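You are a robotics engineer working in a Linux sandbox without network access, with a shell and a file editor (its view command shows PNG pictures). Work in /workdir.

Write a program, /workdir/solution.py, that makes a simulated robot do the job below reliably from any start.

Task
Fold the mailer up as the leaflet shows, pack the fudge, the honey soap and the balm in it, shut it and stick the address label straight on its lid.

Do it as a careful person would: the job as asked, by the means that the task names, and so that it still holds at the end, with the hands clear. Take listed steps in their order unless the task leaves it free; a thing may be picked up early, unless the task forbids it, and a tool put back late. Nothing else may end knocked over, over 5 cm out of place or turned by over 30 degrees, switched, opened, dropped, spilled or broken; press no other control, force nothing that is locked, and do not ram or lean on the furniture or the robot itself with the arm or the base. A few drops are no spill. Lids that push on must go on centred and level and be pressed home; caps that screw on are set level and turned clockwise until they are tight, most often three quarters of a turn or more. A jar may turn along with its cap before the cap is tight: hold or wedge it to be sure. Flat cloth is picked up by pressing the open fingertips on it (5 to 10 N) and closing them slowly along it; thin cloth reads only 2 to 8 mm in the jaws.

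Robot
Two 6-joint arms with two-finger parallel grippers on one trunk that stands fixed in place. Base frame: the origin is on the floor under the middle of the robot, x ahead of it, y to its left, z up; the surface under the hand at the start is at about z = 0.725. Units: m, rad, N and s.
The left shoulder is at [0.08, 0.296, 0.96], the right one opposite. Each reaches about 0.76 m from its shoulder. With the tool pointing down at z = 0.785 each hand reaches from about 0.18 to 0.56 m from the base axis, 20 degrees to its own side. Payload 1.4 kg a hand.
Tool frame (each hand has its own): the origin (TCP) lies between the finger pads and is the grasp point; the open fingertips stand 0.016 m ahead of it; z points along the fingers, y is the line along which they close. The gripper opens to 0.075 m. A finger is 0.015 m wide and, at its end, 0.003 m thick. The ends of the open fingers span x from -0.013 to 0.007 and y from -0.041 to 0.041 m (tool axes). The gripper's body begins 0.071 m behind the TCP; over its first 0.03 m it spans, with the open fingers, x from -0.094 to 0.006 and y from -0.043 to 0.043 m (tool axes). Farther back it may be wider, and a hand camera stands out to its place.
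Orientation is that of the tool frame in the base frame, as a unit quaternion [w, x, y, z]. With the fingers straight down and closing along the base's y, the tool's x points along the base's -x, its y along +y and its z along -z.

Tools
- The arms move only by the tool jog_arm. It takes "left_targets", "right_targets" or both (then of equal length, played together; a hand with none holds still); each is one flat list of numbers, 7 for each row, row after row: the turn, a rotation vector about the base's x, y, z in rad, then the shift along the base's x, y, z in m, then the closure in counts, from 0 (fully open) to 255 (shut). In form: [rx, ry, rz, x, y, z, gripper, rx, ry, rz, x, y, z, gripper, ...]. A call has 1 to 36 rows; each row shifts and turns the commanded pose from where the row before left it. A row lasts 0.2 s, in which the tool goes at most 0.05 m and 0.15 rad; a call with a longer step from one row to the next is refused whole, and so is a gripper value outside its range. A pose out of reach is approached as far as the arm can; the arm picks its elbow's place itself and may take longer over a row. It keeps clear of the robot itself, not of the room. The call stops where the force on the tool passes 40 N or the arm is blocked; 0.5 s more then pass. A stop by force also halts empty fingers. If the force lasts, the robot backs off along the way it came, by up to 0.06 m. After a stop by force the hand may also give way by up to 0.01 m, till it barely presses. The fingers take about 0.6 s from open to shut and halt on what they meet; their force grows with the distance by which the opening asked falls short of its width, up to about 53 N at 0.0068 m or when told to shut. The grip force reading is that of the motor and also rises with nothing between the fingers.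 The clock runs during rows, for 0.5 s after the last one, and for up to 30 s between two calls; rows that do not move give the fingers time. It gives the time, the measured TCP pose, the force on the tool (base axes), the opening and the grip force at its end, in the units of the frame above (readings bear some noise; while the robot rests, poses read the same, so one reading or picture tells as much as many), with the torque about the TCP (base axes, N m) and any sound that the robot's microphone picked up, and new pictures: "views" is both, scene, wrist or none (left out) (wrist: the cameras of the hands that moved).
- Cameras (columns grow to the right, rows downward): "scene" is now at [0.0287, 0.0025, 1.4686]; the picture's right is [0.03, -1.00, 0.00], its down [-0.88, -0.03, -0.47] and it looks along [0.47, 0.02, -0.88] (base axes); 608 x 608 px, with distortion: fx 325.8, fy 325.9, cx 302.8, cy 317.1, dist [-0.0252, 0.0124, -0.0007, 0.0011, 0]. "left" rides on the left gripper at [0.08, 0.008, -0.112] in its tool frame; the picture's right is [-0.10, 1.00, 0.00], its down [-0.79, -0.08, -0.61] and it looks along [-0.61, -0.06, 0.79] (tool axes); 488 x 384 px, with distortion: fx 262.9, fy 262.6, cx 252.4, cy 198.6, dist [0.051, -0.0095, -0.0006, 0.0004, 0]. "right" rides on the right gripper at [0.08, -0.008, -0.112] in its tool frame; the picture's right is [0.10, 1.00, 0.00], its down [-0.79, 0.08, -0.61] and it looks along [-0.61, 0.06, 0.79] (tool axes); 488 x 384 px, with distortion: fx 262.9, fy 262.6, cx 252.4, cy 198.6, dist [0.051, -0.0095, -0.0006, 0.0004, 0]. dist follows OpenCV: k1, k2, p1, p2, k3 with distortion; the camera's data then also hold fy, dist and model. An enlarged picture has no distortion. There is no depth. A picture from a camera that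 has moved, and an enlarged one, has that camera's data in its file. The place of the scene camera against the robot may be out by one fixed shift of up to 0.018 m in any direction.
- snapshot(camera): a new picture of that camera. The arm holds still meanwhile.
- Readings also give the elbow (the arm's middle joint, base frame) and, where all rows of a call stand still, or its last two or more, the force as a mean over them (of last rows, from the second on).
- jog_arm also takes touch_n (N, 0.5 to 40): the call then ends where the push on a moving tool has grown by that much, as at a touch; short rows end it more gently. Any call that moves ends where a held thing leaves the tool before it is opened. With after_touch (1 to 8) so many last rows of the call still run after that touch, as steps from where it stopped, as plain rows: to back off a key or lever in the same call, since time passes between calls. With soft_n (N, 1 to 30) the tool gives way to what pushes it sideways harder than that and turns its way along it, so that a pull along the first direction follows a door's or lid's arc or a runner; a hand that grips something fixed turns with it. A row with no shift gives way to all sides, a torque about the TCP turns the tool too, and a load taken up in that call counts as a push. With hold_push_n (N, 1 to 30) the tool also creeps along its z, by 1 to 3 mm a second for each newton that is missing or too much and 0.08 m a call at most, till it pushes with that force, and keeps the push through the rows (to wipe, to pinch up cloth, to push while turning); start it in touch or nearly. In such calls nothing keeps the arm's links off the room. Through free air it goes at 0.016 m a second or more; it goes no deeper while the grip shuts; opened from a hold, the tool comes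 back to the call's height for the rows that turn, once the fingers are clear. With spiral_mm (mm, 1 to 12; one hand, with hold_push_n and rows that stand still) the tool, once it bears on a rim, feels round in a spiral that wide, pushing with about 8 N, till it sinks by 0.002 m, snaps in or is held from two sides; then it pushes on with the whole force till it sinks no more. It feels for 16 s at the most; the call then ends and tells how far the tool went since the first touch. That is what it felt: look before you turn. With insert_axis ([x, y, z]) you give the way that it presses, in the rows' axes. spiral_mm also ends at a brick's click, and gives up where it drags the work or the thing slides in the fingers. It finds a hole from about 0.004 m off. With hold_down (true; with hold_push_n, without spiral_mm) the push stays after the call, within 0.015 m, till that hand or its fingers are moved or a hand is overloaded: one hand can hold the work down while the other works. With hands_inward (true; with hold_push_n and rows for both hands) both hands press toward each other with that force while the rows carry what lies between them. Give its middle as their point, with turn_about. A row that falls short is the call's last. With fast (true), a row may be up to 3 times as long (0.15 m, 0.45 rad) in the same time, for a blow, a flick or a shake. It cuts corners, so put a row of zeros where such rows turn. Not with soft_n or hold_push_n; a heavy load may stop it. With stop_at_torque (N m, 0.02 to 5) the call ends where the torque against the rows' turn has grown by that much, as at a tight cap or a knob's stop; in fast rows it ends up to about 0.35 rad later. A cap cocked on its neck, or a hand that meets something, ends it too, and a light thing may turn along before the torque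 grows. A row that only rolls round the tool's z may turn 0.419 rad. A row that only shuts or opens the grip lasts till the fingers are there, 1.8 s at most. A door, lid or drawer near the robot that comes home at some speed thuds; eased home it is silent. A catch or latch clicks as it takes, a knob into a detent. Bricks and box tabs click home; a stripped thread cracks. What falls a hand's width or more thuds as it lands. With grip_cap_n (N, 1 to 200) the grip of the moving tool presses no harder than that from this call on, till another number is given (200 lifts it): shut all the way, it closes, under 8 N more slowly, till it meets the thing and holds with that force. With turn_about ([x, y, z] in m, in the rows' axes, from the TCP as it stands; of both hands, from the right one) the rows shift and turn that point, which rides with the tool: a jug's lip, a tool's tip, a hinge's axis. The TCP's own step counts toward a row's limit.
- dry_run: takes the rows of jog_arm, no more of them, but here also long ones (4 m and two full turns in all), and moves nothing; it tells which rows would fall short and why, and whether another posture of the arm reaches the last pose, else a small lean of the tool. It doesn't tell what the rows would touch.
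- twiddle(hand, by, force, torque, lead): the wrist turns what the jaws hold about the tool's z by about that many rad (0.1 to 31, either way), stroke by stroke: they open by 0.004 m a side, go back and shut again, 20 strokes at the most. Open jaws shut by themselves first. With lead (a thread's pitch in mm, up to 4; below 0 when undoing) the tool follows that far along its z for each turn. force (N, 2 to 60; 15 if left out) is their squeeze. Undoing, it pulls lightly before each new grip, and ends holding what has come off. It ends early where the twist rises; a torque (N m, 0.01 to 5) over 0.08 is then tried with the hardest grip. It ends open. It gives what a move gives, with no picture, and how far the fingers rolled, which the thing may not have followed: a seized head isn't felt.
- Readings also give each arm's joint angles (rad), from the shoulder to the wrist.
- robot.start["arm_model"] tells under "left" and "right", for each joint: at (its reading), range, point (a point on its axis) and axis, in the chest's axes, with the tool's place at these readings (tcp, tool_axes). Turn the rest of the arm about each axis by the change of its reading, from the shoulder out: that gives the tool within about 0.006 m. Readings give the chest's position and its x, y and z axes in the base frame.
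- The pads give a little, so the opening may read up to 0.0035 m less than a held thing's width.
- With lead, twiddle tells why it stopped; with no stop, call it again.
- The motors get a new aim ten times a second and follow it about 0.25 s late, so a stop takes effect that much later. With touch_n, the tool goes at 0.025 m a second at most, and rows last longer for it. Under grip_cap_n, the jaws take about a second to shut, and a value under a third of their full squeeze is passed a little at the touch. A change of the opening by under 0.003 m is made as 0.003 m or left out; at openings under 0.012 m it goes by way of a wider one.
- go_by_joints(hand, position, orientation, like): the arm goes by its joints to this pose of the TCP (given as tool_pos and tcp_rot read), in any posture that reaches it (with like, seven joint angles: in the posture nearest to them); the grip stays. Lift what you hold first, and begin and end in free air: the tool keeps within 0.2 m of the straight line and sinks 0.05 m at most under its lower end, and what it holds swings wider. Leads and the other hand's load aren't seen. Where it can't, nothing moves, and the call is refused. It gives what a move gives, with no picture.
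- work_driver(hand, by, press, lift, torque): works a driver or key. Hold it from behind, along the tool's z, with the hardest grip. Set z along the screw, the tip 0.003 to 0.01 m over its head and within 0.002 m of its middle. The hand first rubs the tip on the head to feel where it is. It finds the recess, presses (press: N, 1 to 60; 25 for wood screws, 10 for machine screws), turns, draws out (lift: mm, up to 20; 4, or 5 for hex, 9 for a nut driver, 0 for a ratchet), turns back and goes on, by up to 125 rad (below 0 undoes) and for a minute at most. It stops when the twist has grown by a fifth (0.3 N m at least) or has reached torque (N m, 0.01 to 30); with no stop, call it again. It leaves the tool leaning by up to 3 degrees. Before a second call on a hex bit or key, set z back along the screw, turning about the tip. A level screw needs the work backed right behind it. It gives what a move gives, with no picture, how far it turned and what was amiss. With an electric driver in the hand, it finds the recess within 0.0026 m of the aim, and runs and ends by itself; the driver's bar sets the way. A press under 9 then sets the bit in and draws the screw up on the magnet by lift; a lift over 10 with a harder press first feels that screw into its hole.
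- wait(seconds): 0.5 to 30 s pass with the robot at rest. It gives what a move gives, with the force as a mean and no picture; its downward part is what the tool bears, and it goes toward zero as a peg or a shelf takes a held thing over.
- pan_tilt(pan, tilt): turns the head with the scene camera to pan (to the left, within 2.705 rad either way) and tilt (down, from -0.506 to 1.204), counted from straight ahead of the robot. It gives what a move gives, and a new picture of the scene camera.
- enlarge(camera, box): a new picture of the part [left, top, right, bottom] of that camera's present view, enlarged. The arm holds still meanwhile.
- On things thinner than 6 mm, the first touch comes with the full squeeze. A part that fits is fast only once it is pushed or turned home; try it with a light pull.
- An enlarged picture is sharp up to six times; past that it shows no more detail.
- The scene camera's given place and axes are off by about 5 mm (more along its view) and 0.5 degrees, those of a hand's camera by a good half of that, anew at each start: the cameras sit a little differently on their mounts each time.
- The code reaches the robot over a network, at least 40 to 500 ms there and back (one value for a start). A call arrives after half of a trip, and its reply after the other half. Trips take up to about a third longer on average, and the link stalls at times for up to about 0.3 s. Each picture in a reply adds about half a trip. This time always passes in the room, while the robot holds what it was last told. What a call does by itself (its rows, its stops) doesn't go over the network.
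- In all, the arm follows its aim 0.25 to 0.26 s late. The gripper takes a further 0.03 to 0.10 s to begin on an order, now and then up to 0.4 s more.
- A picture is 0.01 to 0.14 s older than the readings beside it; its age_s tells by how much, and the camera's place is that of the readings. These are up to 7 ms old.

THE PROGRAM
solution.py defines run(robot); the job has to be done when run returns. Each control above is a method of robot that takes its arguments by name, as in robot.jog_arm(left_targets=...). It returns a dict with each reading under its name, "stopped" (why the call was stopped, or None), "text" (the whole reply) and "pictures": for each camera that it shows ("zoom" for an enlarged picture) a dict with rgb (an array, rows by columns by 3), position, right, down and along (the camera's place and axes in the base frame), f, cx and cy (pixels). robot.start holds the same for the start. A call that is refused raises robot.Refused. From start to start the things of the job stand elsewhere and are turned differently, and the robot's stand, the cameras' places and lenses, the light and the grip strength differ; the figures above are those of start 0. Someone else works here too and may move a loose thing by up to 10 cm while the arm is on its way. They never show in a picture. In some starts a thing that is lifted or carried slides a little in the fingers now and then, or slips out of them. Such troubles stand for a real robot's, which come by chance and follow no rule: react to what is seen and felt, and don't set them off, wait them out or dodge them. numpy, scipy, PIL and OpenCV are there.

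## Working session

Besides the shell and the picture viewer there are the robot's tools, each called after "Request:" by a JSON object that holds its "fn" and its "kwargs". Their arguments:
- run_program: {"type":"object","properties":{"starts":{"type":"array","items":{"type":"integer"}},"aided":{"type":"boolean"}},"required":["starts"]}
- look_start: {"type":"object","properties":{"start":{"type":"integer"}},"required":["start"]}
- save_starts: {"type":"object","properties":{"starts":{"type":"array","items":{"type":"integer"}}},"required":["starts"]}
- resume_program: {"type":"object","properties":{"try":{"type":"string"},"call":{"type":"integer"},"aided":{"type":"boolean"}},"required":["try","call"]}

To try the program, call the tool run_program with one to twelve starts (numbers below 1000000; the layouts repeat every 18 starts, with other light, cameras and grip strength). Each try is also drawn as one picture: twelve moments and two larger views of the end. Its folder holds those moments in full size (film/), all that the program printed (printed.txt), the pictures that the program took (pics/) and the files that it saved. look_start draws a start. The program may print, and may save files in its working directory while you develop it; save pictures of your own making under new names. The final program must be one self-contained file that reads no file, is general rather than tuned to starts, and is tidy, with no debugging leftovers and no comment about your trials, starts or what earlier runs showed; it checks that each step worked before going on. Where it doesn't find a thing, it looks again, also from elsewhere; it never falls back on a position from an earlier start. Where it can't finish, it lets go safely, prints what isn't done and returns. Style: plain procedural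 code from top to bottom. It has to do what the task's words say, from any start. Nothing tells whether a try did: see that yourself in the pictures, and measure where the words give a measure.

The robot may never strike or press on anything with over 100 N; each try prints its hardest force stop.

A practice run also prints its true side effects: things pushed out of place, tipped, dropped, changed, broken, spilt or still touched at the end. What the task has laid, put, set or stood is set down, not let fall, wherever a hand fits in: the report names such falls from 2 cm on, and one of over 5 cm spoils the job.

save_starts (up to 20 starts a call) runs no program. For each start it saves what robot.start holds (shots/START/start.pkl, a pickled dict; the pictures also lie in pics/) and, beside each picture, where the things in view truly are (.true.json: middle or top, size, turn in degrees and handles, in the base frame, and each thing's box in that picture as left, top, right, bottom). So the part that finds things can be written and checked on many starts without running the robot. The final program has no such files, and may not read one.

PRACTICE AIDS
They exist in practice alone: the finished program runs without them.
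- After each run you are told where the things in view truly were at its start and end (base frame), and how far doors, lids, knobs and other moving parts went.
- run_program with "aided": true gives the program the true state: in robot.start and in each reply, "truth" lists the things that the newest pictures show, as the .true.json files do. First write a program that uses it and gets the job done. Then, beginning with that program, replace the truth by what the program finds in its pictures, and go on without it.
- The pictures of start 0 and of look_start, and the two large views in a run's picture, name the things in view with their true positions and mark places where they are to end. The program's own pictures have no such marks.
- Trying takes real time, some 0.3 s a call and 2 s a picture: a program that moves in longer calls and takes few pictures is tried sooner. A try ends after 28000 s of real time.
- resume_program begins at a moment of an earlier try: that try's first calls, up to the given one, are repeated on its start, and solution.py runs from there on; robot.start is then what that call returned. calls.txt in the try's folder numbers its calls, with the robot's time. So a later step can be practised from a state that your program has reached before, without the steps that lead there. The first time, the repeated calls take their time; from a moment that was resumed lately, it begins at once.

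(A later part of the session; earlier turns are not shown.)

View /workdir/runs/158_start206/film.png

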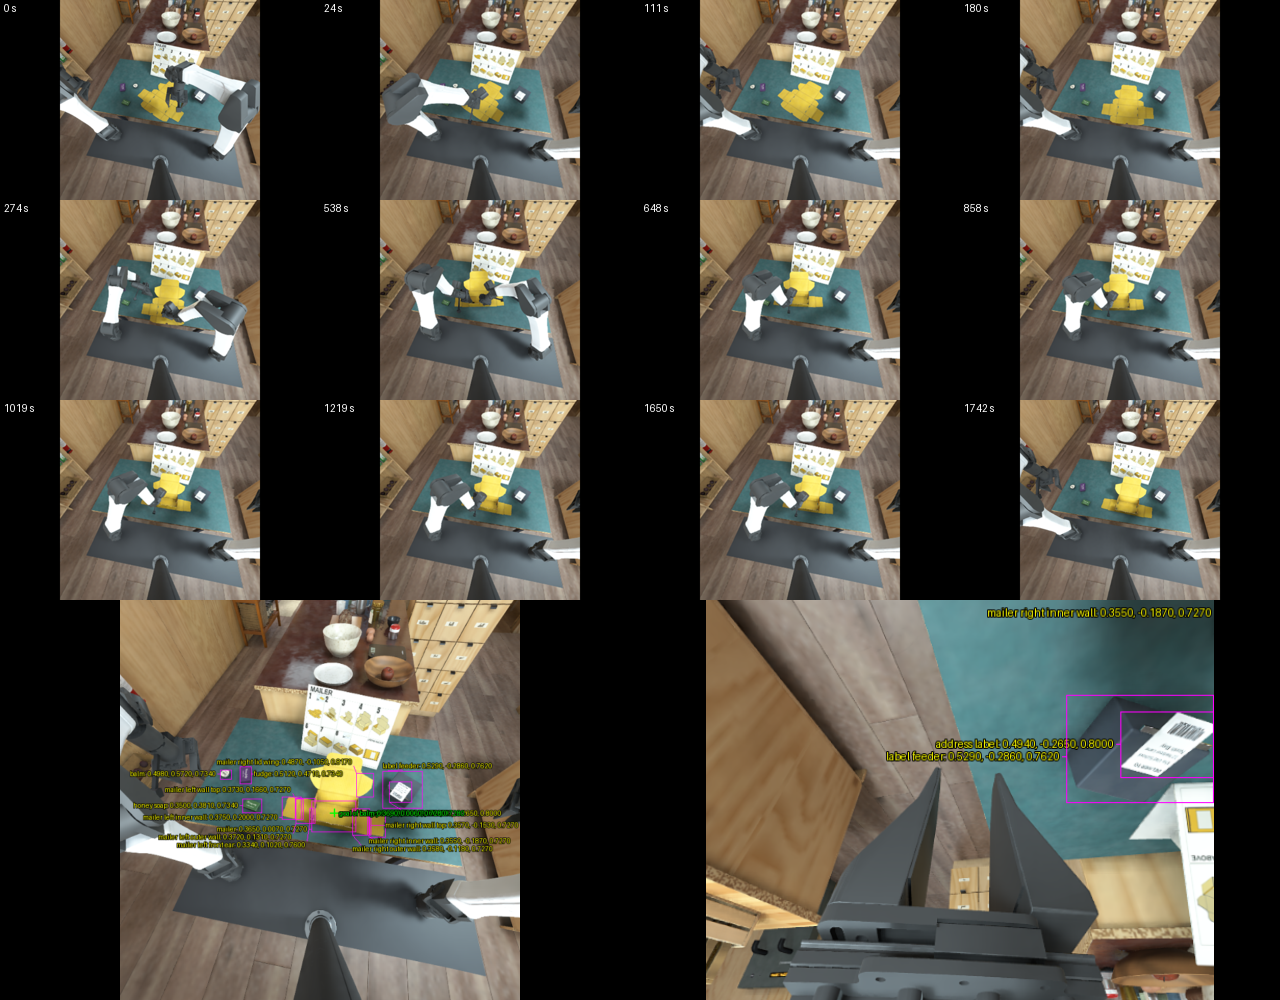

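```bash
cd /workdir; cp solution.py /tmp/final_158.py; cp -r src /tmp/src_158; cat src/70_fold.py | cut -c1-200
```

```text
# ---------------------------------------------------------------- folding

def wing_stroke():
    """The shut fingertips slide over the table against the left wing's edge, push on it and lift it."""
    def pusher(angle, w, push=0.0, short=0.0):
        a, before = np.radians((angle, start))
        T = S["box"] @ hand((186, 84 + short + 54 * np.cos(a), w + 54 * (np.sin(a) - np.sin(before))), 0, 5, -12)
        return loaded("left", T, -push * S["box"][:3, 1]) if push else T

    start = max(0.0, S["angles"].get("left wing", 0.0))
    travel({"left": pusher(start, 70, short=8)}, 0.0)
    go("left", pusher(start, 6, short=8), settle=1)
    bear_down("left", pusher(start, 0, short=8), 6)
    w = apply(inv(S["box"]), aim("left")[:3, 3])[2]
    go("left", *[pusher(start, w + rise, push) for push, rise in ((1, 3), (3.5, 3), (3.5, 3), (3.5, -1), (13, 0))], speed=25, settle=1)
    st("in", "left")  #D
    go("left", *[pusher(start, w + rise, 13) for rise in (2, 4, 6)],
       *[pusher(start + (72 - start) * s, w + 6, push) for s, push in zip(np.arange(1, 9) / 8, (13, 13, 13, 13, 10, 7, 5, 4))], speed=30)
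    pause(3)
    st("bent", "left")  #D
    go("left", pusher(50, w + 20, short=10), pusher(0, 110, short=30), speed=100)


def bend_wing():
    """Bends the left wing up from the flat blank, so that it can be pinched."""
    hold("right", S["box"] @ hand((160, -10, CARD), 40, 32), 25, 5 * S["box"][:3, 1])
    for _ in range(5):
        wing_stroke()
        S["angles"]["left wing"] = S["angles"].get("left wing", 0.0) + (20 if S["robot"] else 35)
        look_at_mailer(**{"left wing": 30})
        show()  #D
        if S["angles"]["left wing"] > 28:
            break
    ease_off("right")
    park(*SIDES)
    look_at_mailer()
    show(); truth()  #D
    expect(S["angles"]["left wing"] > 18, "the wing did not bend")


def hold_floor():
    hold("right", S["box"] @ hand((-32, -5, CARD), 82, 28, -19), 22)


def lift_lid():
    """Pinches the bent wing and swings lid and back wall up by it."""
    def grip(back, lid, wing):
        flat = hand((184, 116, CARD / 2), 0, 0, -90)
        return S["box"] @ panel_pose("left wing", {"back": back, "lid": lid, "left wing": wing}) @ flat

    wing = S["angles"]["left wing"]
    travel({"left": grip(0, 0, wing) @ shift(0, 0, -70)}, 22.0)
    go("left", grip(0, 0, wing), speed=100, settle=1)
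    st("around", "left", "right")  #D
    go("left", 0.0, settle=3, grip_cap_n=200)
    expect_grip("left", 4, 3, "wing")
    hold_floor()
    st("pinched", "left")  #D
    for angles in ((15, 0, wing), (35, 0, 35), (55, -5, 25), (72, -15, 18), (88, -27, 14)):
        lead("left", grip(*angles))
        st(angles, "left", "right")  #D
    pause(2)
    go("left", grip(70, -15, 15), grip(50, -5, 18), speed=100)
    go("left", 30.0, settle=1)
    go("left", aim("left") @ shift(0, 0, -50))
    S["angles"].update({"back": 48.0, "lid": -5.0, "left wing": 15.0})
    look_at_mailer({"back": 0.1, "lid": 0.1}, back=15, lid=10)
    show(); truth()  #D
    expect(S["angles"]["back"] > 25, "the back wall did not lift")


def raise_back_wall():
    """Pushes the half-raised back wall far over from outside, so that it springs back to about upright."""
    def pusher(angle, r, v, behind, above):
        return from_side("left", on("back", angle, (56.5 + r, v, -5)), behind, above)

    now = S["angles"]["back"] - 6
    travel({"left": pusher(now, 70, 152, 6, 22)}, 0.0)
    go("left", pusher(now, 70, 74, 12, 18), settle=1)
    st("behind", "left")  #D
    for angle, r, behind, above in ((70, 60, 12, 18), (88, 55, 10, 20), (102, 53, 10, 25), (114, 52, 10, 30), (126, 52, 8, 35),
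                                    (137, 52, 6, 38), (146, 52, 4, 40), (154, 52, 4, 42), (161, 52, 4, 44), (166, 52, 4, 44), (168, 52, 4, 44)):
        lead("left", pusher(angle, r, 74, behind, above))
        st(angle, "left")  #D
    pause(12)
    st("held", "left", "right")  #D
    go("left", *[pusher(angle, 53, v, 10, above) for angle, v, above in ((130, 74, 36), (110, 74, 30), (78, 74, 22), (70, 160, 26))], speed=80)
    st("out", "left", "right")  #D
    ease_off("right")
    go("left", up(100, aim("left")))
    park(*SIDES)
    S["angles"].update({"back": 86.0, "lid": -28.0, "left back ear": -25.0, "right back ear": -25.0})
    look_at_mailer({"back": 50.0, "lid": -10.0}, back=10, lid=20)
    show(); truth()  #D
    expect(S["angles"]["back"] > 72, "the back wall does not stand")


def raise_front_wall():
    """Rocks the mailer back by its lid, sets a fingertip under the front wall and pushes that far over."""
    def rocker(angle):
        a, b = apply(turn(Y, angle, (57, 0, 0)) @ panel_pose("lid", S["angles"]), [(119, 20, 4.5), (229, 20, 4.5)])
        return S["box"] @ hand(a + (b - a) * (126 - a[0]) / (b[0] - a[0]), -45, 30)

    def pusher(u, w, lean):
        return S["box"] @ hand((u, -25, w), 90, 10, -lean)

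    def pushing(angle):
        lean = np.interp(angle, (20, 70, 150), (22, 38, 56))
        face = np.radians(lean - 8)
        u, _, w = on("front", angle, (-103.5, 0, -3))
        if angle < 70:
            u, _, w = on("front", angle, (-118.7, 0, 0)) + 18 * vec(np.sin(face), 0, -np.cos(face)) - 4.5 * X
        return pusher(u, max(w, 5), lean)

    travel({"right": pusher(-140, 60, 12), "left": shift(-30, 0, 30) @ rocker(0)}, 0.0)
    go("left", rocker(-2), settle=1)
    for angle in (8, 16, 22, 27):
        lead("left", rocker(angle), speed=50, settle=1)
    mind(S["box"] @ turn(Y, 27, (57, 0, 0)))
    go("right", pusher(-135, 14, 15), pusher(-104, 8, 22), speed=80, settle=1)
    bear_down("right", pusher(-104, 0, 22), 5)
    st("under", "right", "left")  #D
    go("left", shift(-30, 0, 70) @ aim("left"), speed=60)
    spot = S["box"] @ hand((20, -15, CARD), -90, 22, -8)
    travel({"left": up(100, spot)})
    go("left", up(22, spot), up(12, spot), speed=80, settle=1)
    bear_down("left", spot, 22)
    S["angles"].update(front=20.0, back=S["angles"]["back"] - 8)
    look_at_mailer(front=15)
    st("held", "right", "left"); show()  #D
    for angle in (30, 42, 55, 72, 88, 102, 115, 127, 137, 145, 150):
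        lead("right", pushing(angle))
        st(angle, "right")  #D
    pause(6)
    go("right", pushing(120), pushing(90), pushing(72), shift(-15, 0, 80) @ pushing(72), speed=80)
    ease_off("left")
    park(*SIDES)
    S["angles"].update({"front": 82.0, "left front ear": -14.0, "right front ear": -14.0})
    look_at_mailer({"front": 0.1}, {"front": 40.0})
    show(); truth()  #D
    expect(S["angles"]["front"] > 60, "the front wall does not stand")


EAR_WAYS = {  # the ear's angle, then yaw, pitch and roll of the left hand that pushes it
    "front": ((-22, -85, 30, 15), (10, -70, 40, 5), (40, -45, 45, -10), (70, -20, 40, -25), (95, 0, 30, -35), (120, 0, 22, -42),
              (138, 0, 18, -45), (153, 0, 15, -45)),
    "back": ((-38, -10, 20, -45), (10, -20, 35, -35), (40, -30, 45, -30), (70, -30, 45, -30), (95, -30, 45, -30), (120, -30, 45, -30),
             (138, -30, 45, -30), (153, -30, 45, -30))}


def fold_ear(side, wall):
    """Pushes an ear far in with the fingertips, so that it springs back to a right angle."""
    name, sign = f"{side} {wall} ear", SIGN[side]
    point = (-86 if wall == "front" else 86, sign * 130)
    way = [touching(name, angle, point, S["box"] @ hand((0, 0, 0), sign * yaw, pitch, sign * roll))
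           for angle, yaw, pitch, roll in EAR_WAYS[wall]]
    outside = shift(S["box"][:3, 1] * sign * 30) @ way[0]
    travel({side: up(70, outside)}, 0.0)
    go(side, outside, way[0], speed=100, settle=1)
    for T in way[1:]:
        lead(side, T)
    pause(4)
    st("ear", side)  #D
    expect(lag(side) < 18, f"the {name} did not go round")
    go(side, way[5], way[4], way[3], up(70, way[3]), speed=100)
    S["angles"][name] = 88.0


def straighten_back_wall(side):
    """Nudges the back wall upright, where its crease's friction holds it."""
    def pusher(angle, v=74):
        return from_side(side, on("back", angle, (103, SIGN[side] * v, -5)), -10, 20)

    travel({side: up(40, pusher(58, 170))}, 0.0)
    go(side, pusher(58, 150), pusher(58), speed=100, settle=1)
    for angle in (80, 90, 93):
        lead(side, pusher(angle), settle=1)
    go(side, pusher(72), pusher(72, 170), up(80, pusher(72, 170)), speed=100)
    S["angles"]["back"] = 87.0


def straddling(side, outer, top, inner, r, low, u, pitch):
    """The open hand with one fingertip on the outer wall and one on the inner wall, folded by these angles; also its opening."""
    sign, angles = SIGN[side], {"left outer": outer, "left top": top, "left inner": inner}
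    a = apply(panel_pose("left inner", angles), (0, 163.1 + r, -0.5))[1:]
    b = apply(panel_pose("left outer", angles), (0, 93.4 + low, -0.5))[1:]
    (v, w), (dv, dw) = (a + b) / 2, a - b
    lean = 90 - np.degrees(np.arctan2(-dv, dw))
    return S["box"] @ shift(u, sign * v, w) @ turn(X, -sign * lean) @ hand((0, 0, 0), 0, pitch), np.clip(np.hypot(dv, dw), 13, OPEN)


def raise_side(side):
    """Tilts the mailer by its front wall, sets the fingertips under the side wall and stands that up."""
    sign, other = SIGN[side], OTHER[side]

    def tilted(angle):
        return turn(X, sign * angle, (0, -sign * 93, 0))

    def under(tilt, angle, above, r=112, below=0):
        a = np.radians(angle)
        p = apply(tilted(tilt), (-15, sign * (93.4 + r * np.cos(a)), 1.5 + r * np.sin(a))) - below * Z
        return from_side(side, p, -8, above)

    go(other, tip(other), S["box"] @ tilted(24) @ S["handle"], speed=50, settle=1)
    st("tilted", other)  #D
    travel({side: up(60, under(24, 0, 22, 170, 25))}, 0.0)
    go(side, under(24, 0, 22, 170, 25), under(24, 0, 22, 112, 25), under(24, 0, 20, 112, 8), speed=100, settle=1)
    st("under", side); photo("under")  #D
    move({other: [S["box"] @ tilted(12) @ S["handle"], up(2, S["box"] @ S["handle"])],
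          side: [under(12, 28, 18), under(0, 55, 16)]}, speed=40, settle=1)
    bear_down(other, S["box"] @ S["handle"], 12)
    st("lowered", side, other)  #D
    for angle in (62, 72):
        lead(side, under(0, angle, 15))
    S["angles"].update(side_wall(side, 67, 7, 7))
    look_at_mailer()
    st("raised", side, other); show()  #D


ROLL = (  # the angles of outer wall, top and inner wall, where on these the fingertips lie, and the hand's place and pitch along the wall
    (88, 20, 16, 44, 38, -10, 10), (91, 42, 20, 46, 40, 5, 22), (91, 55, 38, 46, 34, 18, 33), (91, 68, 50, 46, 28, 28, 42),
    (91, 78, 66, 46, 25, 33, 47), (91, 77, 86, 46, 22, 33, 49), (90, 72, 102, 46, 21, 31, 51))


def side_wall(side, *angles):
    return {f"{side} {name}": float(angle) for name, angle in zip(("outer", "top", "inner"), angles)}


def fold_side(side):
    """Raises a side wall and rolls it in. One that stands half rolled is taken up where it is."""
    if S["angles"].get(f"{side} top", 0.0) < 25:
        raise_side(side)
        return roll_side(side, ROLL)
    look_at_mailer(side_wall(side, 52, 46, 50))
    sprung = S["angles"][f"{side} outer"] < 78
    states = ROLL[1 if sprung else 4:]
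    T, width = straddling(side, *states[0])
    T = shift(SIGN[side] * 42 * sprung * S["box"][:3, 1]) @ T
    travel({side: T @ shift(0, 0, -65)}, OPEN if sprung else width)
    go(side, T, speed=100, settle=1)
    st("regained", side); photo("regained")  #D
    roll_side(side, states[:1] + states)


def roll_side(side, states):
    """Rolls the inner wall over the ears between the two fingertips, then presses the wall down till its tabs click."""
    clicks = S["clicks"]
    for state in states:
        lead(side, *straddling(side, *state), speed=60, settle=1)
        st(state[:3], side)  #D
    S["angles"].update(side_wall(side, 89, 75, 98))
    press_home(side, clicks)
    go(side, 50.0, settle=1)
    go(side, aim(side) @ shift(0, 0, -60), up(60, aim(side) @ shift(0, 0, -70)), speed=100)
    expect(S["clicks"] > clicks or not S["robot"], f"the {side} tabs did not click home")
    S["angles"].update(side_wall(side, 90, 90, 90), front=88.0, back=88.0)
    S["firm"] |= {f"{side} {name}" for name in ("outer", "top", "inner", "front ear", "back ear")}
    park(side)
    look_at_mailer()
    show(); truth(); print("clicks", S["clicks"] - clicks)  #D


def press_home(side, clicks):
    """Squeezes the rolled wall till its tabs stand over their slots, leans the palm on its top, and eases the squeeze till they slide in."""
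    def lean(load):
        for _ in range(12):
            if force(side)[2] > load or np.linalg.norm(force(side)) > 31:
                break
            go(side, S[side]["aim"] + step, speed=20, settle=1)
            st("lean", side)  #D

    go(side, 0.0, grip_cap_n=10, settle=4)
    st("first", side)  #D
    leave_handle(OTHER[side])
    spot = tip(side)
    if not S["robot"]:
        return go(side, up(-12, spot), spot)
    step = reached(side, up(-1.5, true_tip(S[side], loaded(side, spot, -1.5 * Z, (6, 0, -75))))) - reached(side, spot)
    for squeeze in (50, 25, 17, 12, 8, 5) * 3:
        if S["clicks"] > clicks:
            break
        if squeeze == 50:
            go(side, spot, speed=30)
        go(side, 0.0, grip_cap_n=squeeze, settle=4)
        st(f"cap{squeeze}", side)  #D
        lean(18 if squeeze == 50 else 25)
    go(side, spot, speed=30)
    go(side, 18.0, grip_cap_n=200, settle=1)
    st("cap0", side)  #D
    lean(23)
    pause(2)
    st("home", side)  #D
    go(side, up(3, tip(side)), speed=30)


def across(p, pitch, side, outward=37):
    """The hand at p with one finger ahead of the other, leaning towards the robot."""
    return S["box"] @ shift(p) @ turn(Y, -pitch) @ turn(X, -SIGN[side] * outward) @ hand((0, 0, 0), SIGN[side] * -90)


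def on_lid(name, point, **angles):
    return apply(panel_pose(name, {**S["angles"], **angles}), point)


def lean_lid(side):
    """Pushes a lid that has come upright far back, so that it springs to a slant that leaves room for the hands."""
    def pusher(angle):
        return S["box"] @ hand(on_lid("lid", (190, SIGN[side] * 30, CARD + 3), lid=angle), -SIGN[side] * 35, 40)

    ahead = pusher(S["angles"]["lid"] + 20)
    travel({side: ahead @ shift(0, 0, -50)}, 0.0)
    go(side, ahead, speed=100, settle=1)
    for angle in (-15, -30, -45, -58, -60):
        lead(side, pusher(angle), settle=1)
        st(angle, side)  #D
    pause(6)
    go(side, pusher(-20), pusher(0), pusher(0) @ shift(0, 0, -50), speed=80)
    park(side)
    S["angles"]["lid"] = -26.0
    look_at_mailer({"lid": -5.0}, lid=15)
    show(); truth()  #D
    expect(S["angles"]["lid"] < -15, "the lid does not lean back")


def fold_tuck(side):
    """Pinches the tuck flap and bends it forward, then pushes it on past a right angle with one finger."""
    def at(lid, tuck, r, w=CARD / 2):
        return on_lid("tuck", (228.6 + r, SIGN[side] * 48, w), lid=lid, tuck=tuck)

    def pinching_at(lid, tuck):
        return across(at(lid, tuck, 35), back + lid + tuck - 90, side)

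    def pushing(lid, tuck, r=45):
        return across(at(lid, tuck, r, 0), 50, side) @ shift(0, -SIGN[side] * 20, 0)

    back, lid, tuck = (S["angles"].get(name, 0.0) for name in ("back", "lid", "tuck"))
    G = across(at(lid, tuck, 32), max(15.0, back + lid + tuck - 90), side)
    travel({side: G @ shift(0, 0, -60)}, 60.0)
    go(side, G, speed=100, settle=1)
    st("around", side)  #D
    go(side, 0.0, settle=3, grip_cap_n=200)
    expect_grip(side, 5, 4, "tuck flap")
    st("pinched", side)  #D
    for lid, tuck in ((-26, 45), (-26, 65), (-28, 88), (-38, 98), (-48, 108)):
        lead(side, pinching_at(lid, tuck))
        st(tuck, side)  #D
    pause(4)
    go(side, pinching_at(-28, 78), (pushing(-27, 60, 35), 40.0), pushing(-27, 45, 35), pushing(-27, 45), pushing(-27, 66), speed=60)
    st("open", side)  #D
    for lid, tuck in ((-28, 84), (-29, 98), (-30, 108), (-32, 117), (-34, 127)):
        lead(side, pushing(lid, tuck), settle=1)
        st(tuck, side)  #D
    pause(6)
    go(side, pushing(-28, 100), pushing(-26, 65), pushing(-26, 65) @ shift(0, 0, -60), speed=80)
    park(side)
    S["angles"].update(lid=-26.0, tuck=78.0)
    look_at_mailer(lid=15, tuck=0.1)
    show(); truth()  #D
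    expect(not stands_out("tuck", 45.0), "the tuck flap is not folded")
    S["firm"].add("tuck")


def fold_wing(side):
    """One finger pushes the wing round, the other ends behind the lid, and they squeeze it far over."""
    sign = SIGN[side]

    def funnel(angle, ahead, above, lid, slack=0.0):
        a, b = np.radians((angle, ahead))
        v, n = 39 * np.cos(a) + 2 * np.sin(a), 39 * np.sin(a) - 2 * np.cos(a)
        width = 56.0 if angle < 100 else slack + (n + 1.5) * np.cos(b) - (v - 1.5) * np.sin(b)
        T = S["box"] @ panel_pose("lid", {**S["angles"], "lid": lid}) @ shift(179, sign * (82.1 + v), CARD / 2 + n)
        return T @ turn(X, sign * ahead) @ hand((0, 0, 0), -sign * above, 0, -sign * 90) @ shift(0, sign * width / 2, 0), float(width)

    behind = funnel(-30, 25, 38, S["angles"]["lid"])[0]
    travel({side: up(40, behind @ shift(0, 0, -60))}, 56.0)
    go(side, behind @ shift(0, 0, -60), behind, speed=100, settle=1)
    st("behind", side)  #D
    for state in ((15, 25, 38, -10), (40, 25, 35, -6), (65, 25, 30, -6), (90, 22, 20, -11), (112, 14, 12, -13, 13), (130, 8, 6, -13, 4),
                  (145, 5, 6, -13), (158, 5, 6, -13), (162, 5, 6, -13)):
        lead(side, *funnel(*state), steady=True, settle=1)
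        st(state, side)  #D
    expect_grip(side, 19, 4, "wing against the lid")
    pause(8)
    relax(side, funnel(130, 8, 6, -13, 5), funnel(105, 16, 12, -13, 13), funnel(80, 25, 25, -13))
    go(side, up(40, aim(side) @ shift(0, 0, -70)))
    park(side)
    S["angles"].update({f"{side} wing": 93.0, "lid": -15.0})
    look_at_mailer({f"{side} wing": 30.0}, {f"{side} wing": 60.0}, lid=15)
    show(); truth()  #D
    expect(S["angles"][f"{side} wing"] > 82, f"the {side} wing is not folded")
```

```bash
cd /workdir; cat dev/m.py; ls runs/158_start206/pics | grep png | tr '\n' ' '; echo; grep -v jog_arm runs/158_start206/calls.txt | awk '$2>380 && $2<900' | tr '\n' ';'
```

```text
#!/usr/bin/env python3
"""montage: m.py out cols size run pics..."""
import sys,glob
from PIL import Image,ImageDraw
cols=int(sys.argv[1]);size=int(sys.argv[2]);fs=[]
last=sorted(glob.glob('/workdir/runs/*'))[-1]
for a in sys.argv[3:]:
    if a.startswith('r='): last=glob.glob('/workdir/runs/'+a[2:]+'*')[0];continue
    fs+=sorted(glob.glob(a if '/' in a else last+'/pics/'+a+'.png') or glob.glob(last+'/'+a+'.png'))
rows=(len(fs)+cols-1)//cols
ims=[Image.open(f).convert('RGB') for f in fs]
h=max(int(size*i.height/i.width) for i in ims)
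W=Image.new('RGB',(cols*size,rows*h))
for i,(f,im) in enumerate(zip(fs,ims)):
    im=im.resize((size,int(size*im.height/im.width)),Image.LANCZOS);ImageDraw.Draw(im).text((3,3),f.split('/')[-1],fill=(255,0,255))
    W.paste(im,((i%cols)*size,(i//cols)*h))
W.save('/workdir/pics/m.png');print(len(fs),W.size)
000_left.png 000_right.png 000_scene.png 002_scene.png 003_zoom.png 004_scene.png 005_zoom.png 006_scene.png 007_zoom.png 008_scene.png 009_zoom.png 010_scene.png 011_zoom.png 013_left.png 016_left.png 018_left.png 020_left.png 023_left.png 026_left.png 028_left.png 031_left.png 033_left.png 036_left.png 038_zoom.png 041_right.png 043_right.png 046_right.png 048_right.png 051_right.png 053_right.png 056_right.png 058_right.png 060_right.png 063_right.png 065_zoom.png 066_scene.png 068_left.png 097_zoom.png 1069_zoom.png 1070_scene.png 1077_zoom.png 1084_zoom.png 1099_zoom.png 114_zoom.png 116_left.png 118_left.png 121_left.png 123_left.png 125_left.png 128_zoom.png 130_right.png 132_right.png 135_right.png 137_right.png 139_right.png 142_zoom.png 143_scene.png 160_zoom.png 166_zoom.png 183_zoom.png 206_zoom.png 207_scene.png 221_zoom.png 237_zoom.png 238_scene.png 258_zoom.png 277_zoom.png 278_scene.png 285_zoom.png 315_zoom.png 316_scene.png 323_zoom.png 364_zoom.png 365_scene.png 366_zoom.png 379_zoom.png 479_zoom.png 480_scene.png 488_zoom.png 495_zoom.png 511_zoom.png 615_zoom.png 616_scene.png 630_zoom.png 646_zoom.png 653_zoom.png 660_zoom.png 675_zoom.png 782_zoom.png 783_scene.png 789_zoom.png 796_zoom.png 811_zoom.png 917_zoom.png 918_scene.png 932_zoom.png 940_zoom.png 947_zoom.png 963_zoom.png 
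205 382.2 s enlarge;206 382.9 s snapshot;225 414.9 s enlarge;237 431.4 s wait;243 444.9 s enlarge;244 445.6 s snapshot;251 456.6 s enlarge;261 474.7 s wait;272 494.0 s wait;279 507.5 s enlarge;280 508.4 s snapshot;287 520.1 s enlarge;297 537.7 s wait;308 556.5 s wait;326 583.6 s enlarge;327 584.2 s snapshot;328 584.5 s enlarge;341 605.8 s enlarge;429 712.5 s wait;437 724.4 s enlarge;438 734.3 s snapshot;446 747.3 s enlarge;453 758.7 s enlarge;468 781.2 s enlarge;561 893.8 s wait;
```

```bash
cd /workdir; cat src/45_track.py | cut -c1-200; sed -n 150,206p src/60_handling.py | cut -c1-200
```

```text
# ---------------------------------------------------------------- following the mailer as it is folded

def rim_samples(outline, spacing=5.0):
    """Points along a panel's outline on both faces, with the outline's direction at each."""
    points, tangents = [], []
    for a, b in zip(outline, np.roll(outline, -1, 0)):
        count = int(np.linalg.norm(b - a) / spacing)
        for k in range(count):
            points += [(*(a + (b - a) * (k + 0.5) / count), w) for w in (0.0, CARD)]
            tangents += [(*unit(b - a), 0.0)] * 2
    return np.array(points), np.array(tangents)


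RIMS = {name: rim_samples(panel[3]) for name, panel in PANELS.items()}


def corners(name, box, angles):
    outline = PANELS[name][3]
    return apply(box @ panel_pose(name, angles), [(*p, w) for w in (0.0, CARD) for p in outline])


def silhouette(view, box, angles):
    mask = np.zeros(view["yellow"].shape, np.uint8)
    for name in PANELS:
        hull = cv2.convexHull(np.clip(project(view, corners(name, box, angles)), -4000, 4000).astype(np.float32))
        cv2.fillConvexPoly(mask, np.round(hull * 16).astype(np.int32), 1, shift=4)
    return mask


def placed_rims(box, angles):
    poses = {name: box @ panel_pose(name, angles) for name in PANELS}
    points = np.vstack([apply(poses[name], RIMS[name][0]) for name in PANELS])
    tangents = np.vstack([RIMS[name][1] @ poses[name][:3, :3].T for name in PANELS])
    middles = np.vstack([[apply(poses[name], RIMS[name][0].mean(0))] * len(RIMS[name][0]) for name in PANELS])
    return points, tangents, unit(points - middles)


def fit_mailer(view, box, angles, loose, reaches=(30, 20, 12, 8, 5, 3, 3)):
    """The pose, and the crease angles named in loose (with their spreads), that match the card's silhouette."""
    names = list(loose)
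    spread = np.r_[20, 20, 8, [loose[name] for name in names]]

    def state(x):
        return box @ shift(x[0], x[1], 0) @ turn(Z, x[2]), {**angles, **{n: angles.get(n, 0.0) + d for n, d in zip(names, x[3:])}}

    x = np.zeros(len(spread))
    for reach in reaches:
        points, tangents, outward = placed_rims(*state(x))
        spots, across, found = find_edges(view, points, outward, tangents, reach)
        model = project(view, points)
        rim = (sample(silhouette(view, *state(x)), model + 2.0 * across, 0) == 0) & (sample(unhidden(view), model, 0) == 1)
        found &= rim

        def miss(x):
            return ((project(view, placed_rims(*state(x))[0][found]) - spots[found]) * across[found]).sum(1)

        for _ in range(2):
            scale = max(0.7, (reach - 2) / 4)
            weight = 0.4 / scale / np.sqrt(1 + (miss(x) / scale) ** 2)
            x, _ = gauss_newton(lambda x: np.r_[weight * miss(x), x / spread], x, np.full(len(x), 0.01), 1)
    return state(x)


def mismatch(view, box, angles):
    """Card that is seen outside the model's silhouette and table that is seen inside it, as a share of the silhouette."""
    shape, rim = silhouette(view, box, angles), np.ones((7, 7), np.uint8)
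    card = (view["yellow"] > 0.2) & (cv2.dilate(shape, rim) == 0) & on_table(view)
    return (card.sum() + (colour(view, "teal")[cv2.erode(shape, rim) == 1] > 0.5).sum()) / max(1, shape.sum())


def on_table(view):
    """The pixels that show the table or what stands before it, but for the leaflet."""
    mask = np.zeros(view["yellow"].shape, np.uint8)
    table = np.c_[S["table"][:, 0], np.full(len(S["table"]), TABLE)]
    for points, value in ((table, 1), (S["things"].get("leaflet"), 0)):
        if points is not None:
            hull = cv2.convexHull(np.clip(project(view, points), -4000, 4000).astype(np.int32))
            cv2.fillConvexPoly(mask, hull, value)
            cv2.polylines(mask, [hull], True, 0, 25)
    return mask == 1


def search_mailer(view, shapes):
    """Where the mailer lies after it has been moved a long way, and which of these sets of angles it has."""
    xs, found = np.arange(-420, 421, 4.0), []
    card = ((view["yellow"] > 0.2) & on_table(view)) - (colour(view, "teal") > 0.5).astype(np.float32)
    frame = shift(S["box"][:3, 3])
    flat = np.pad(from_above(view, card, frame, xs, xs), 40)
    for angles, yaw in itertools.product(shapes, range(-45, 46, 5)):
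        shape = from_above(view, silhouette(view, S["box"] @ turn(Z, yaw), angles).astype(np.float32), frame, xs, xs)
        score = cv2.matchTemplate(flat, shape, cv2.TM_CCORR)
        i, j = np.unravel_index(score.argmax(), score.shape)
        found.append((score[i, j], shift(4.0 * (i - 40), 4.0 * (j - 40), 0) @ S["box"] @ turn(Z, yaw), angles))
    return max(found, key=lambda match: match[0])[1:]


def locate_mailer(*others, **loose):
    """Updates the mailer's pose and creases from the scene camera. Where they fit badly, the other sets of angles are tried too."""
    def fitted(box, angles):
        spreads = {name: 8.0 for name, angle in angles.items() if angle and name not in S["firm"]}
        box, angles = fit_mailer(view, box, angles, {**spreads, **loose})
        angles.update({name: min(angles[name], 93.0) for name in ("front", "back") if name in angles})
        return mismatch(view, box, angles), box, angles

    for search in (False, True):
        if search:
            others = (S["angles"], *others)
            S["box"], S["angles"] = search_mailer(snapshot("scene"), [{**S["angles"], **other} for other in others])
        view = close_up(np.vstack([corners(name, S["box"], S["angles"]) for name in PANELS]), 16)
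        best = fitted(S["box"], S["angles"])
        for other in others:
            if best[0] > 0.004:
                found = fitted(best[1], {**best[2], **other})
                best = found if found[0] < best[0] - 0.002 else best
        print("   look", round(best[0], 4), search)  #D
        if best[0] < 0.06:
            break
    _, S["box"], S["angles"] = best
    if best[0] > 0.01: overlay("look%d" % S["robot"].n, view)  #D
    expect(best[0] < 0.11, "the mailer cannot be made out")


def stands_out(name, angle):
    """Whether card is seen where a panel at this angle would stand out from the mailer as it is thought to be."""
    if not S["robot"]:
        return False
    angles = {**S["angles"], name: angle}
    view = close_up(corners(name, S["box"], angles), 16)
    beyond = silhouette(view, S["box"], angles) > cv2.dilate(silhouette(view, S["box"], S["angles"]), np.ones((13, 13), np.uint8))
    print("   stands out", name, beyond.sum(), round((view["yellow"][beyond] > 0.2).mean(), 2))  #D
    return (view["yellow"][beyond] > 0.2).sum() > 0.75 * beyond.sum() + 100


def look_at_mailer(*others, **loose):
    """As locate_mailer, within a step that cannot go on if the mailer has got away."""
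    if not S["robot"]:
        return mind(S["box"])
    before = S["box"]
    locate_mailer(*others, **loose)
    far, angle = gap(before, S["box"])
    expect(far < 40 and angle < 20, "the mailer is not where it was")
    travel({side: up(40, G @ shift(0, 0, -45))}, 36.0)
    go(side, G @ shift(0, 0, -45), G, speed=100, settle=1)
    go(side, 0.0, settle=3, grip_cap_n=200)
    expect_grip(side, 4, 3, "front wall")
    go(side, grip(90), speed=40, settle=1)
    S["angles"]["front"] = 90.0
    bear_down(side, grip(90), 10)
    look_at_mailer()
    S["handle"] = inv(S["box"]) @ tip(side)
    st("handle", side); show()  #D


def pinch_side_wall(side, pitch):
    G = S["box"] @ hand((-33, SIGN[side] * 88.5, 42) if pitch > 20 else (-22, SIGN[side] * 88.5, 34), 0, pitch)
    travel({side: up(100, G)}, 34.0)
    go(side, G, speed=100, settle=1)
    go(side, 0.0, settle=3, grip_cap_n=25)
    expect_grip(side, 9.5, 3.5, "side wall")
    return G


def take_side_wall(side, pitch):
    """Holds the mailer down by a finished side wall."""
    bear_down(side, pinch_side_wall(side, pitch), 12)
    look_at_mailer()
    S["handle"] = inv(S["box"]) @ tip(side)
    S["steady"] = {"joints": joints(side), "aim": S[side]["aim"]}
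    st("wall", side); show()  #D


def leave_handle(side):
    go(side, tip(side), speed=40)
    go(side, 28.0, settle=1, grip_cap_n=200)
    go(side, aim(side) @ shift(0, 0, -70), speed=150)
    park(side)
    look_at_mailer()


def carry_tray(side, pitch, goal):
    G = pinch_side_wall(side, pitch)
    end = goal @ inv(S["box"]) @ G
    go(side, up(8, G), up(8, end), end, speed=80, settle=1)
    S["box"] = goal
    leave_handle(side)


def move_mailer(goal):
    """Carries the mailer by a finished side wall, or drags it if it has none or is shut."""
    ways = [(side, pitch) for side in SIDES if f"{side} inner" in S["firm"] for pitch in (30, 22 if "tuck" in S["firm"] else 8)]
    if not ways or is_shut():
        return bring(goal)
    for _ in range(2):
        if max(gap(S["box"], goal)) > 5:
            carry_tray(*least_cramped(ways, lambda way: carry_tray(*way, goal)), goal)
            show(); truth()  #D
```

```bash
cd /workdir; python dev/m.py 4 400 r=158_start206 315_zoom 323_zoom 364_zoom 366_zoom 379_zoom 479_zoom 488_zoom 495_zoom 511_zoom 615_zoom 630_zoom 646_zoom 653_zoom 660_zoom 675_zoom 782_zoom; sed -n 328,440p runs/158_start206/calls.txt | awk '{printf "%s:%s ",$1,$2}'
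```

```text
16 (1600, 1600)
328:584.5 329:587.1 330:589.2 331:590.6 332:591.9 333:593.0 334:594.1 335:595.0 336:597.2 337:598.6 338:600.4 339:601.6 340:605.7 341:605.8 342:607.3 343:608.9 344:609.9 345:610.9 346:611.9 347:612.9 348:613.9 349:614.9 350:616.5 351:617.5 352:618.5 353:619.5 354:620.5 355:622.1 356:623.1 357:624.1 358:625.7 359:627.3 360:628.3 361:629.9 362:630.9 363:633.3 364:634.9 365:635.9 366:636.9 367:637.9 368:638.9 369:639.9 370:640.9 371:641.9 372:642.9 373:643.9 374:644.9 375:645.9 376:647.5 377:648.5 378:649.5 379:651.1 380:652.7 381:654.3 382:655.9 383:656.9 384:657.9 385:658.9 386:659.9 387:662.7 388:664.3 389:665.3 390:666.3 391:667.4 392:668.4 393:669.4 394:670.4 395:671.4 396:672.4 397:673.4 398:674.4 399:675.4 400:677.0 401:678.0 402:679.0 403:680.6 404:682.2 405:683.1 406:684.1 407:685.1 408:686.7 409:688.3 410:689.3 411:690.3 412:691.3 413:692.3 414:693.3 415:696.7 416:697.9 417:698.9 418:699.9 419:700.9 420:701.9 421:702.9 422:703.9 423:704.9 424:705.9 425:706.9 426:707.9 427:708.9 428:709.9 429:712.5 430:714.1 431:715.5 432:717.6 433:718.4 434:719.6 435:721.6 436:724.3 437:724.4 438:734.3 439:738.4 440:740.2 
```

View /workdir/pics/m.png

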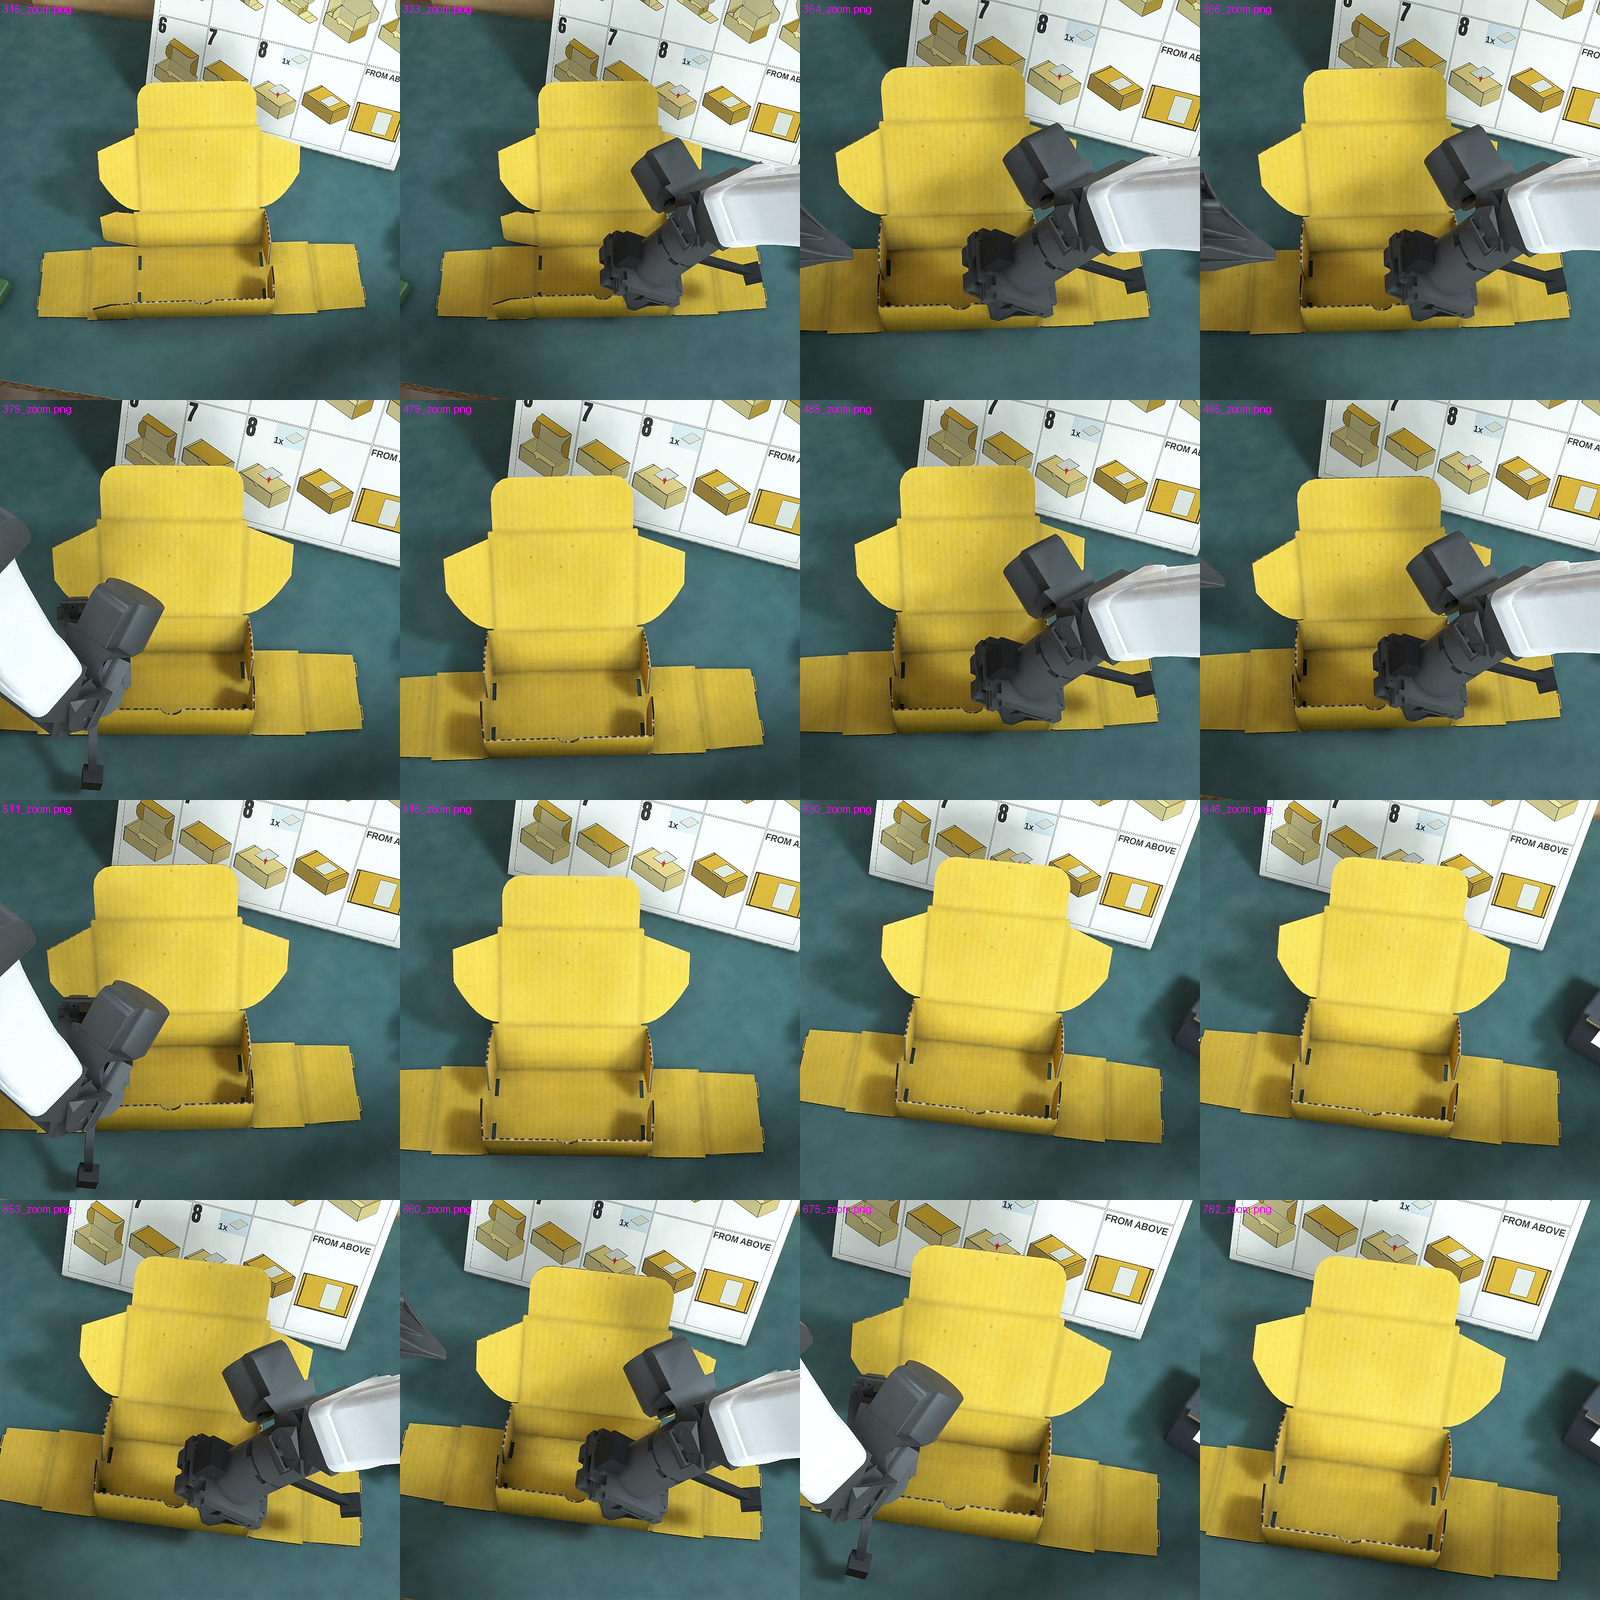

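```bash
cd /workdir; ls runs/158_start207/pics | grep png | sort -n | tail -24 | tr '\n' ' '; echo; grep -v jog_arm runs/158_start207/calls.txt | tail -28 | tr '\n' ';'; cat src/80_shut.py | cut -c1-200; python dev/m.py 4 400 r=158_start207 $(ls runs/158_start207/pics | grep png | sort -n | tail -20 | head -12 | sed 's/.png//')
```

```text
623_zoom.png 628_zoom.png 638_zoom.png 644_zoom.png 660_zoom.png 665_zoom.png 673_zoom.png 689_zoom.png 694_zoom.png 738_zoom.png 739_scene.png 740_zoom.png 741_zoom.png 742_scene.png 743_zoom.png 744_zoom.png 745_scene.png 746_zoom.png 747_zoom.png 748_scene.png 749_zoom.png 750_zoom.png 751_scene.png 752_zoom.png 
578 1077.1 s enlarge;583 1084.4 s enlarge;592 1102.6 s enlarge;598 1113.0 s enlarge;610 1139.4 s wait;614 1146.9 s enlarge;619 1154.0 s enlarge;626 1167.3 s enlarge;638 1193.4 s wait;642 1200.9 s enlarge;647 1209.0 s enlarge;687 1270.8 s go_by_joints;689 1277.3 s go_by_joints;690 1277.5 s enlarge;691 1280.0 s snapshot;692 1281.2 s enlarge;693 1283.9 s enlarge;694 1286.4 s snapshot;695 1287.7 s enlarge;696 1290.4 s enlarge;697 1292.8 s snapshot;698 1294.1 s enlarge;699 1296.7 s enlarge;700 1299.2 s snapshot;701 1300.5 s enlarge;702 1303.2 s enlarge;703 1305.6 s snapshot;704 1306.9 s enlarge;

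# ---------------------------------------------------------------- shutting

def hold_by_rim(side):
    """Holds the mailer down by the top of a side wall, clear of the lid's way."""
    spot = from_side(side, (-10, SIGN[side] * 89, 68), -8, 52)
    travel({side: up(60, spot)}, 0.0)
    go(side, up(5, spot), settle=1)
    lead(side, up(5, spot), settle=1)
    bear_down(side, spot, 10)
    st("rim", side)  #D


def shut_lid(side):
    """One finger draws the lid forward; the other bends the tuck flap in, so that it goes down behind the front wall."""
    def outside(name, lid, tuck, r):
        return on_lid(name, (228.6 + r, SIGN[side] * 8, 0), back=90, lid=lid, tuck=tuck)

    def drawing(lid, lean, width=OPEN):
        along = vec(-np.sin(np.radians(lean)), 0, np.cos(np.radians(lean)))
        p = outside("lid", lid, 0, -19) if lid > lean else outside("lid", lid, 0, 2) - 21 * along
        return across(p, lean, side, 18) @ shift(0, -SIGN[side] * width / 2, 0), width

    def squeezing(lid, tuck):
        du, _, dw = outside("lid", lid, tuck, -19) - outside("tuck", lid, tuck, 28)
        return drawing(lid, np.degrees(np.arctan2(dw, du)), float(np.hypot(du, dw)))

    def gently(T, width):
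        lead(side, T, width, settle=1)
        st(width, side)  #D
        expect(not S["robot"] or force(side)[2] < 13, "the lid has jammed")

    start = S["angles"]["lid"]
    behind = drawing(start - 7, 15)[0]
    travel({side: behind @ shift(0, 0, -80)}, OPEN)
    go(side, behind, speed=100, settle=1)
    st("behind", side)  #D
    for state in ((0, 15), (15, 10), (28, 5), (40, 0), (48, -6), (50, -8, 52.0)):
        if state[0] > min(start, 45):
            gently(*drawing(*state))
    for state in ((50, 78), (51, 92)):
        gently(*squeezing(*state))
    ease_off(OTHER[side])
    for state in ((52, 106), (54, 120), (62, 120), (71, 114)):
        gently(*squeezing(*state))
    for state in ((73, 22, 35.0), (76, 14, 40.0), (83, 8, 42.0), (90, 5, 42.0)):
        gently(*drawing(*state))
    lead(side, *drawing(92, 5, 42.0), settle=1)
    pause(8)
    st("held", side)  #D
    ease_off(side)
    S["angles"].update(back=90.0, lid=90.0, tuck=90.0)
    park(*SIDES)
    look_at_mailer({"lid": 60.0}, {"lid": 20.0}, {"lid": -15.0}, lid=10)
    show(); truth()  #D
    expect(S["angles"]["lid"] > 83, "the lid is not shut")
12 (1600, 1200)
```

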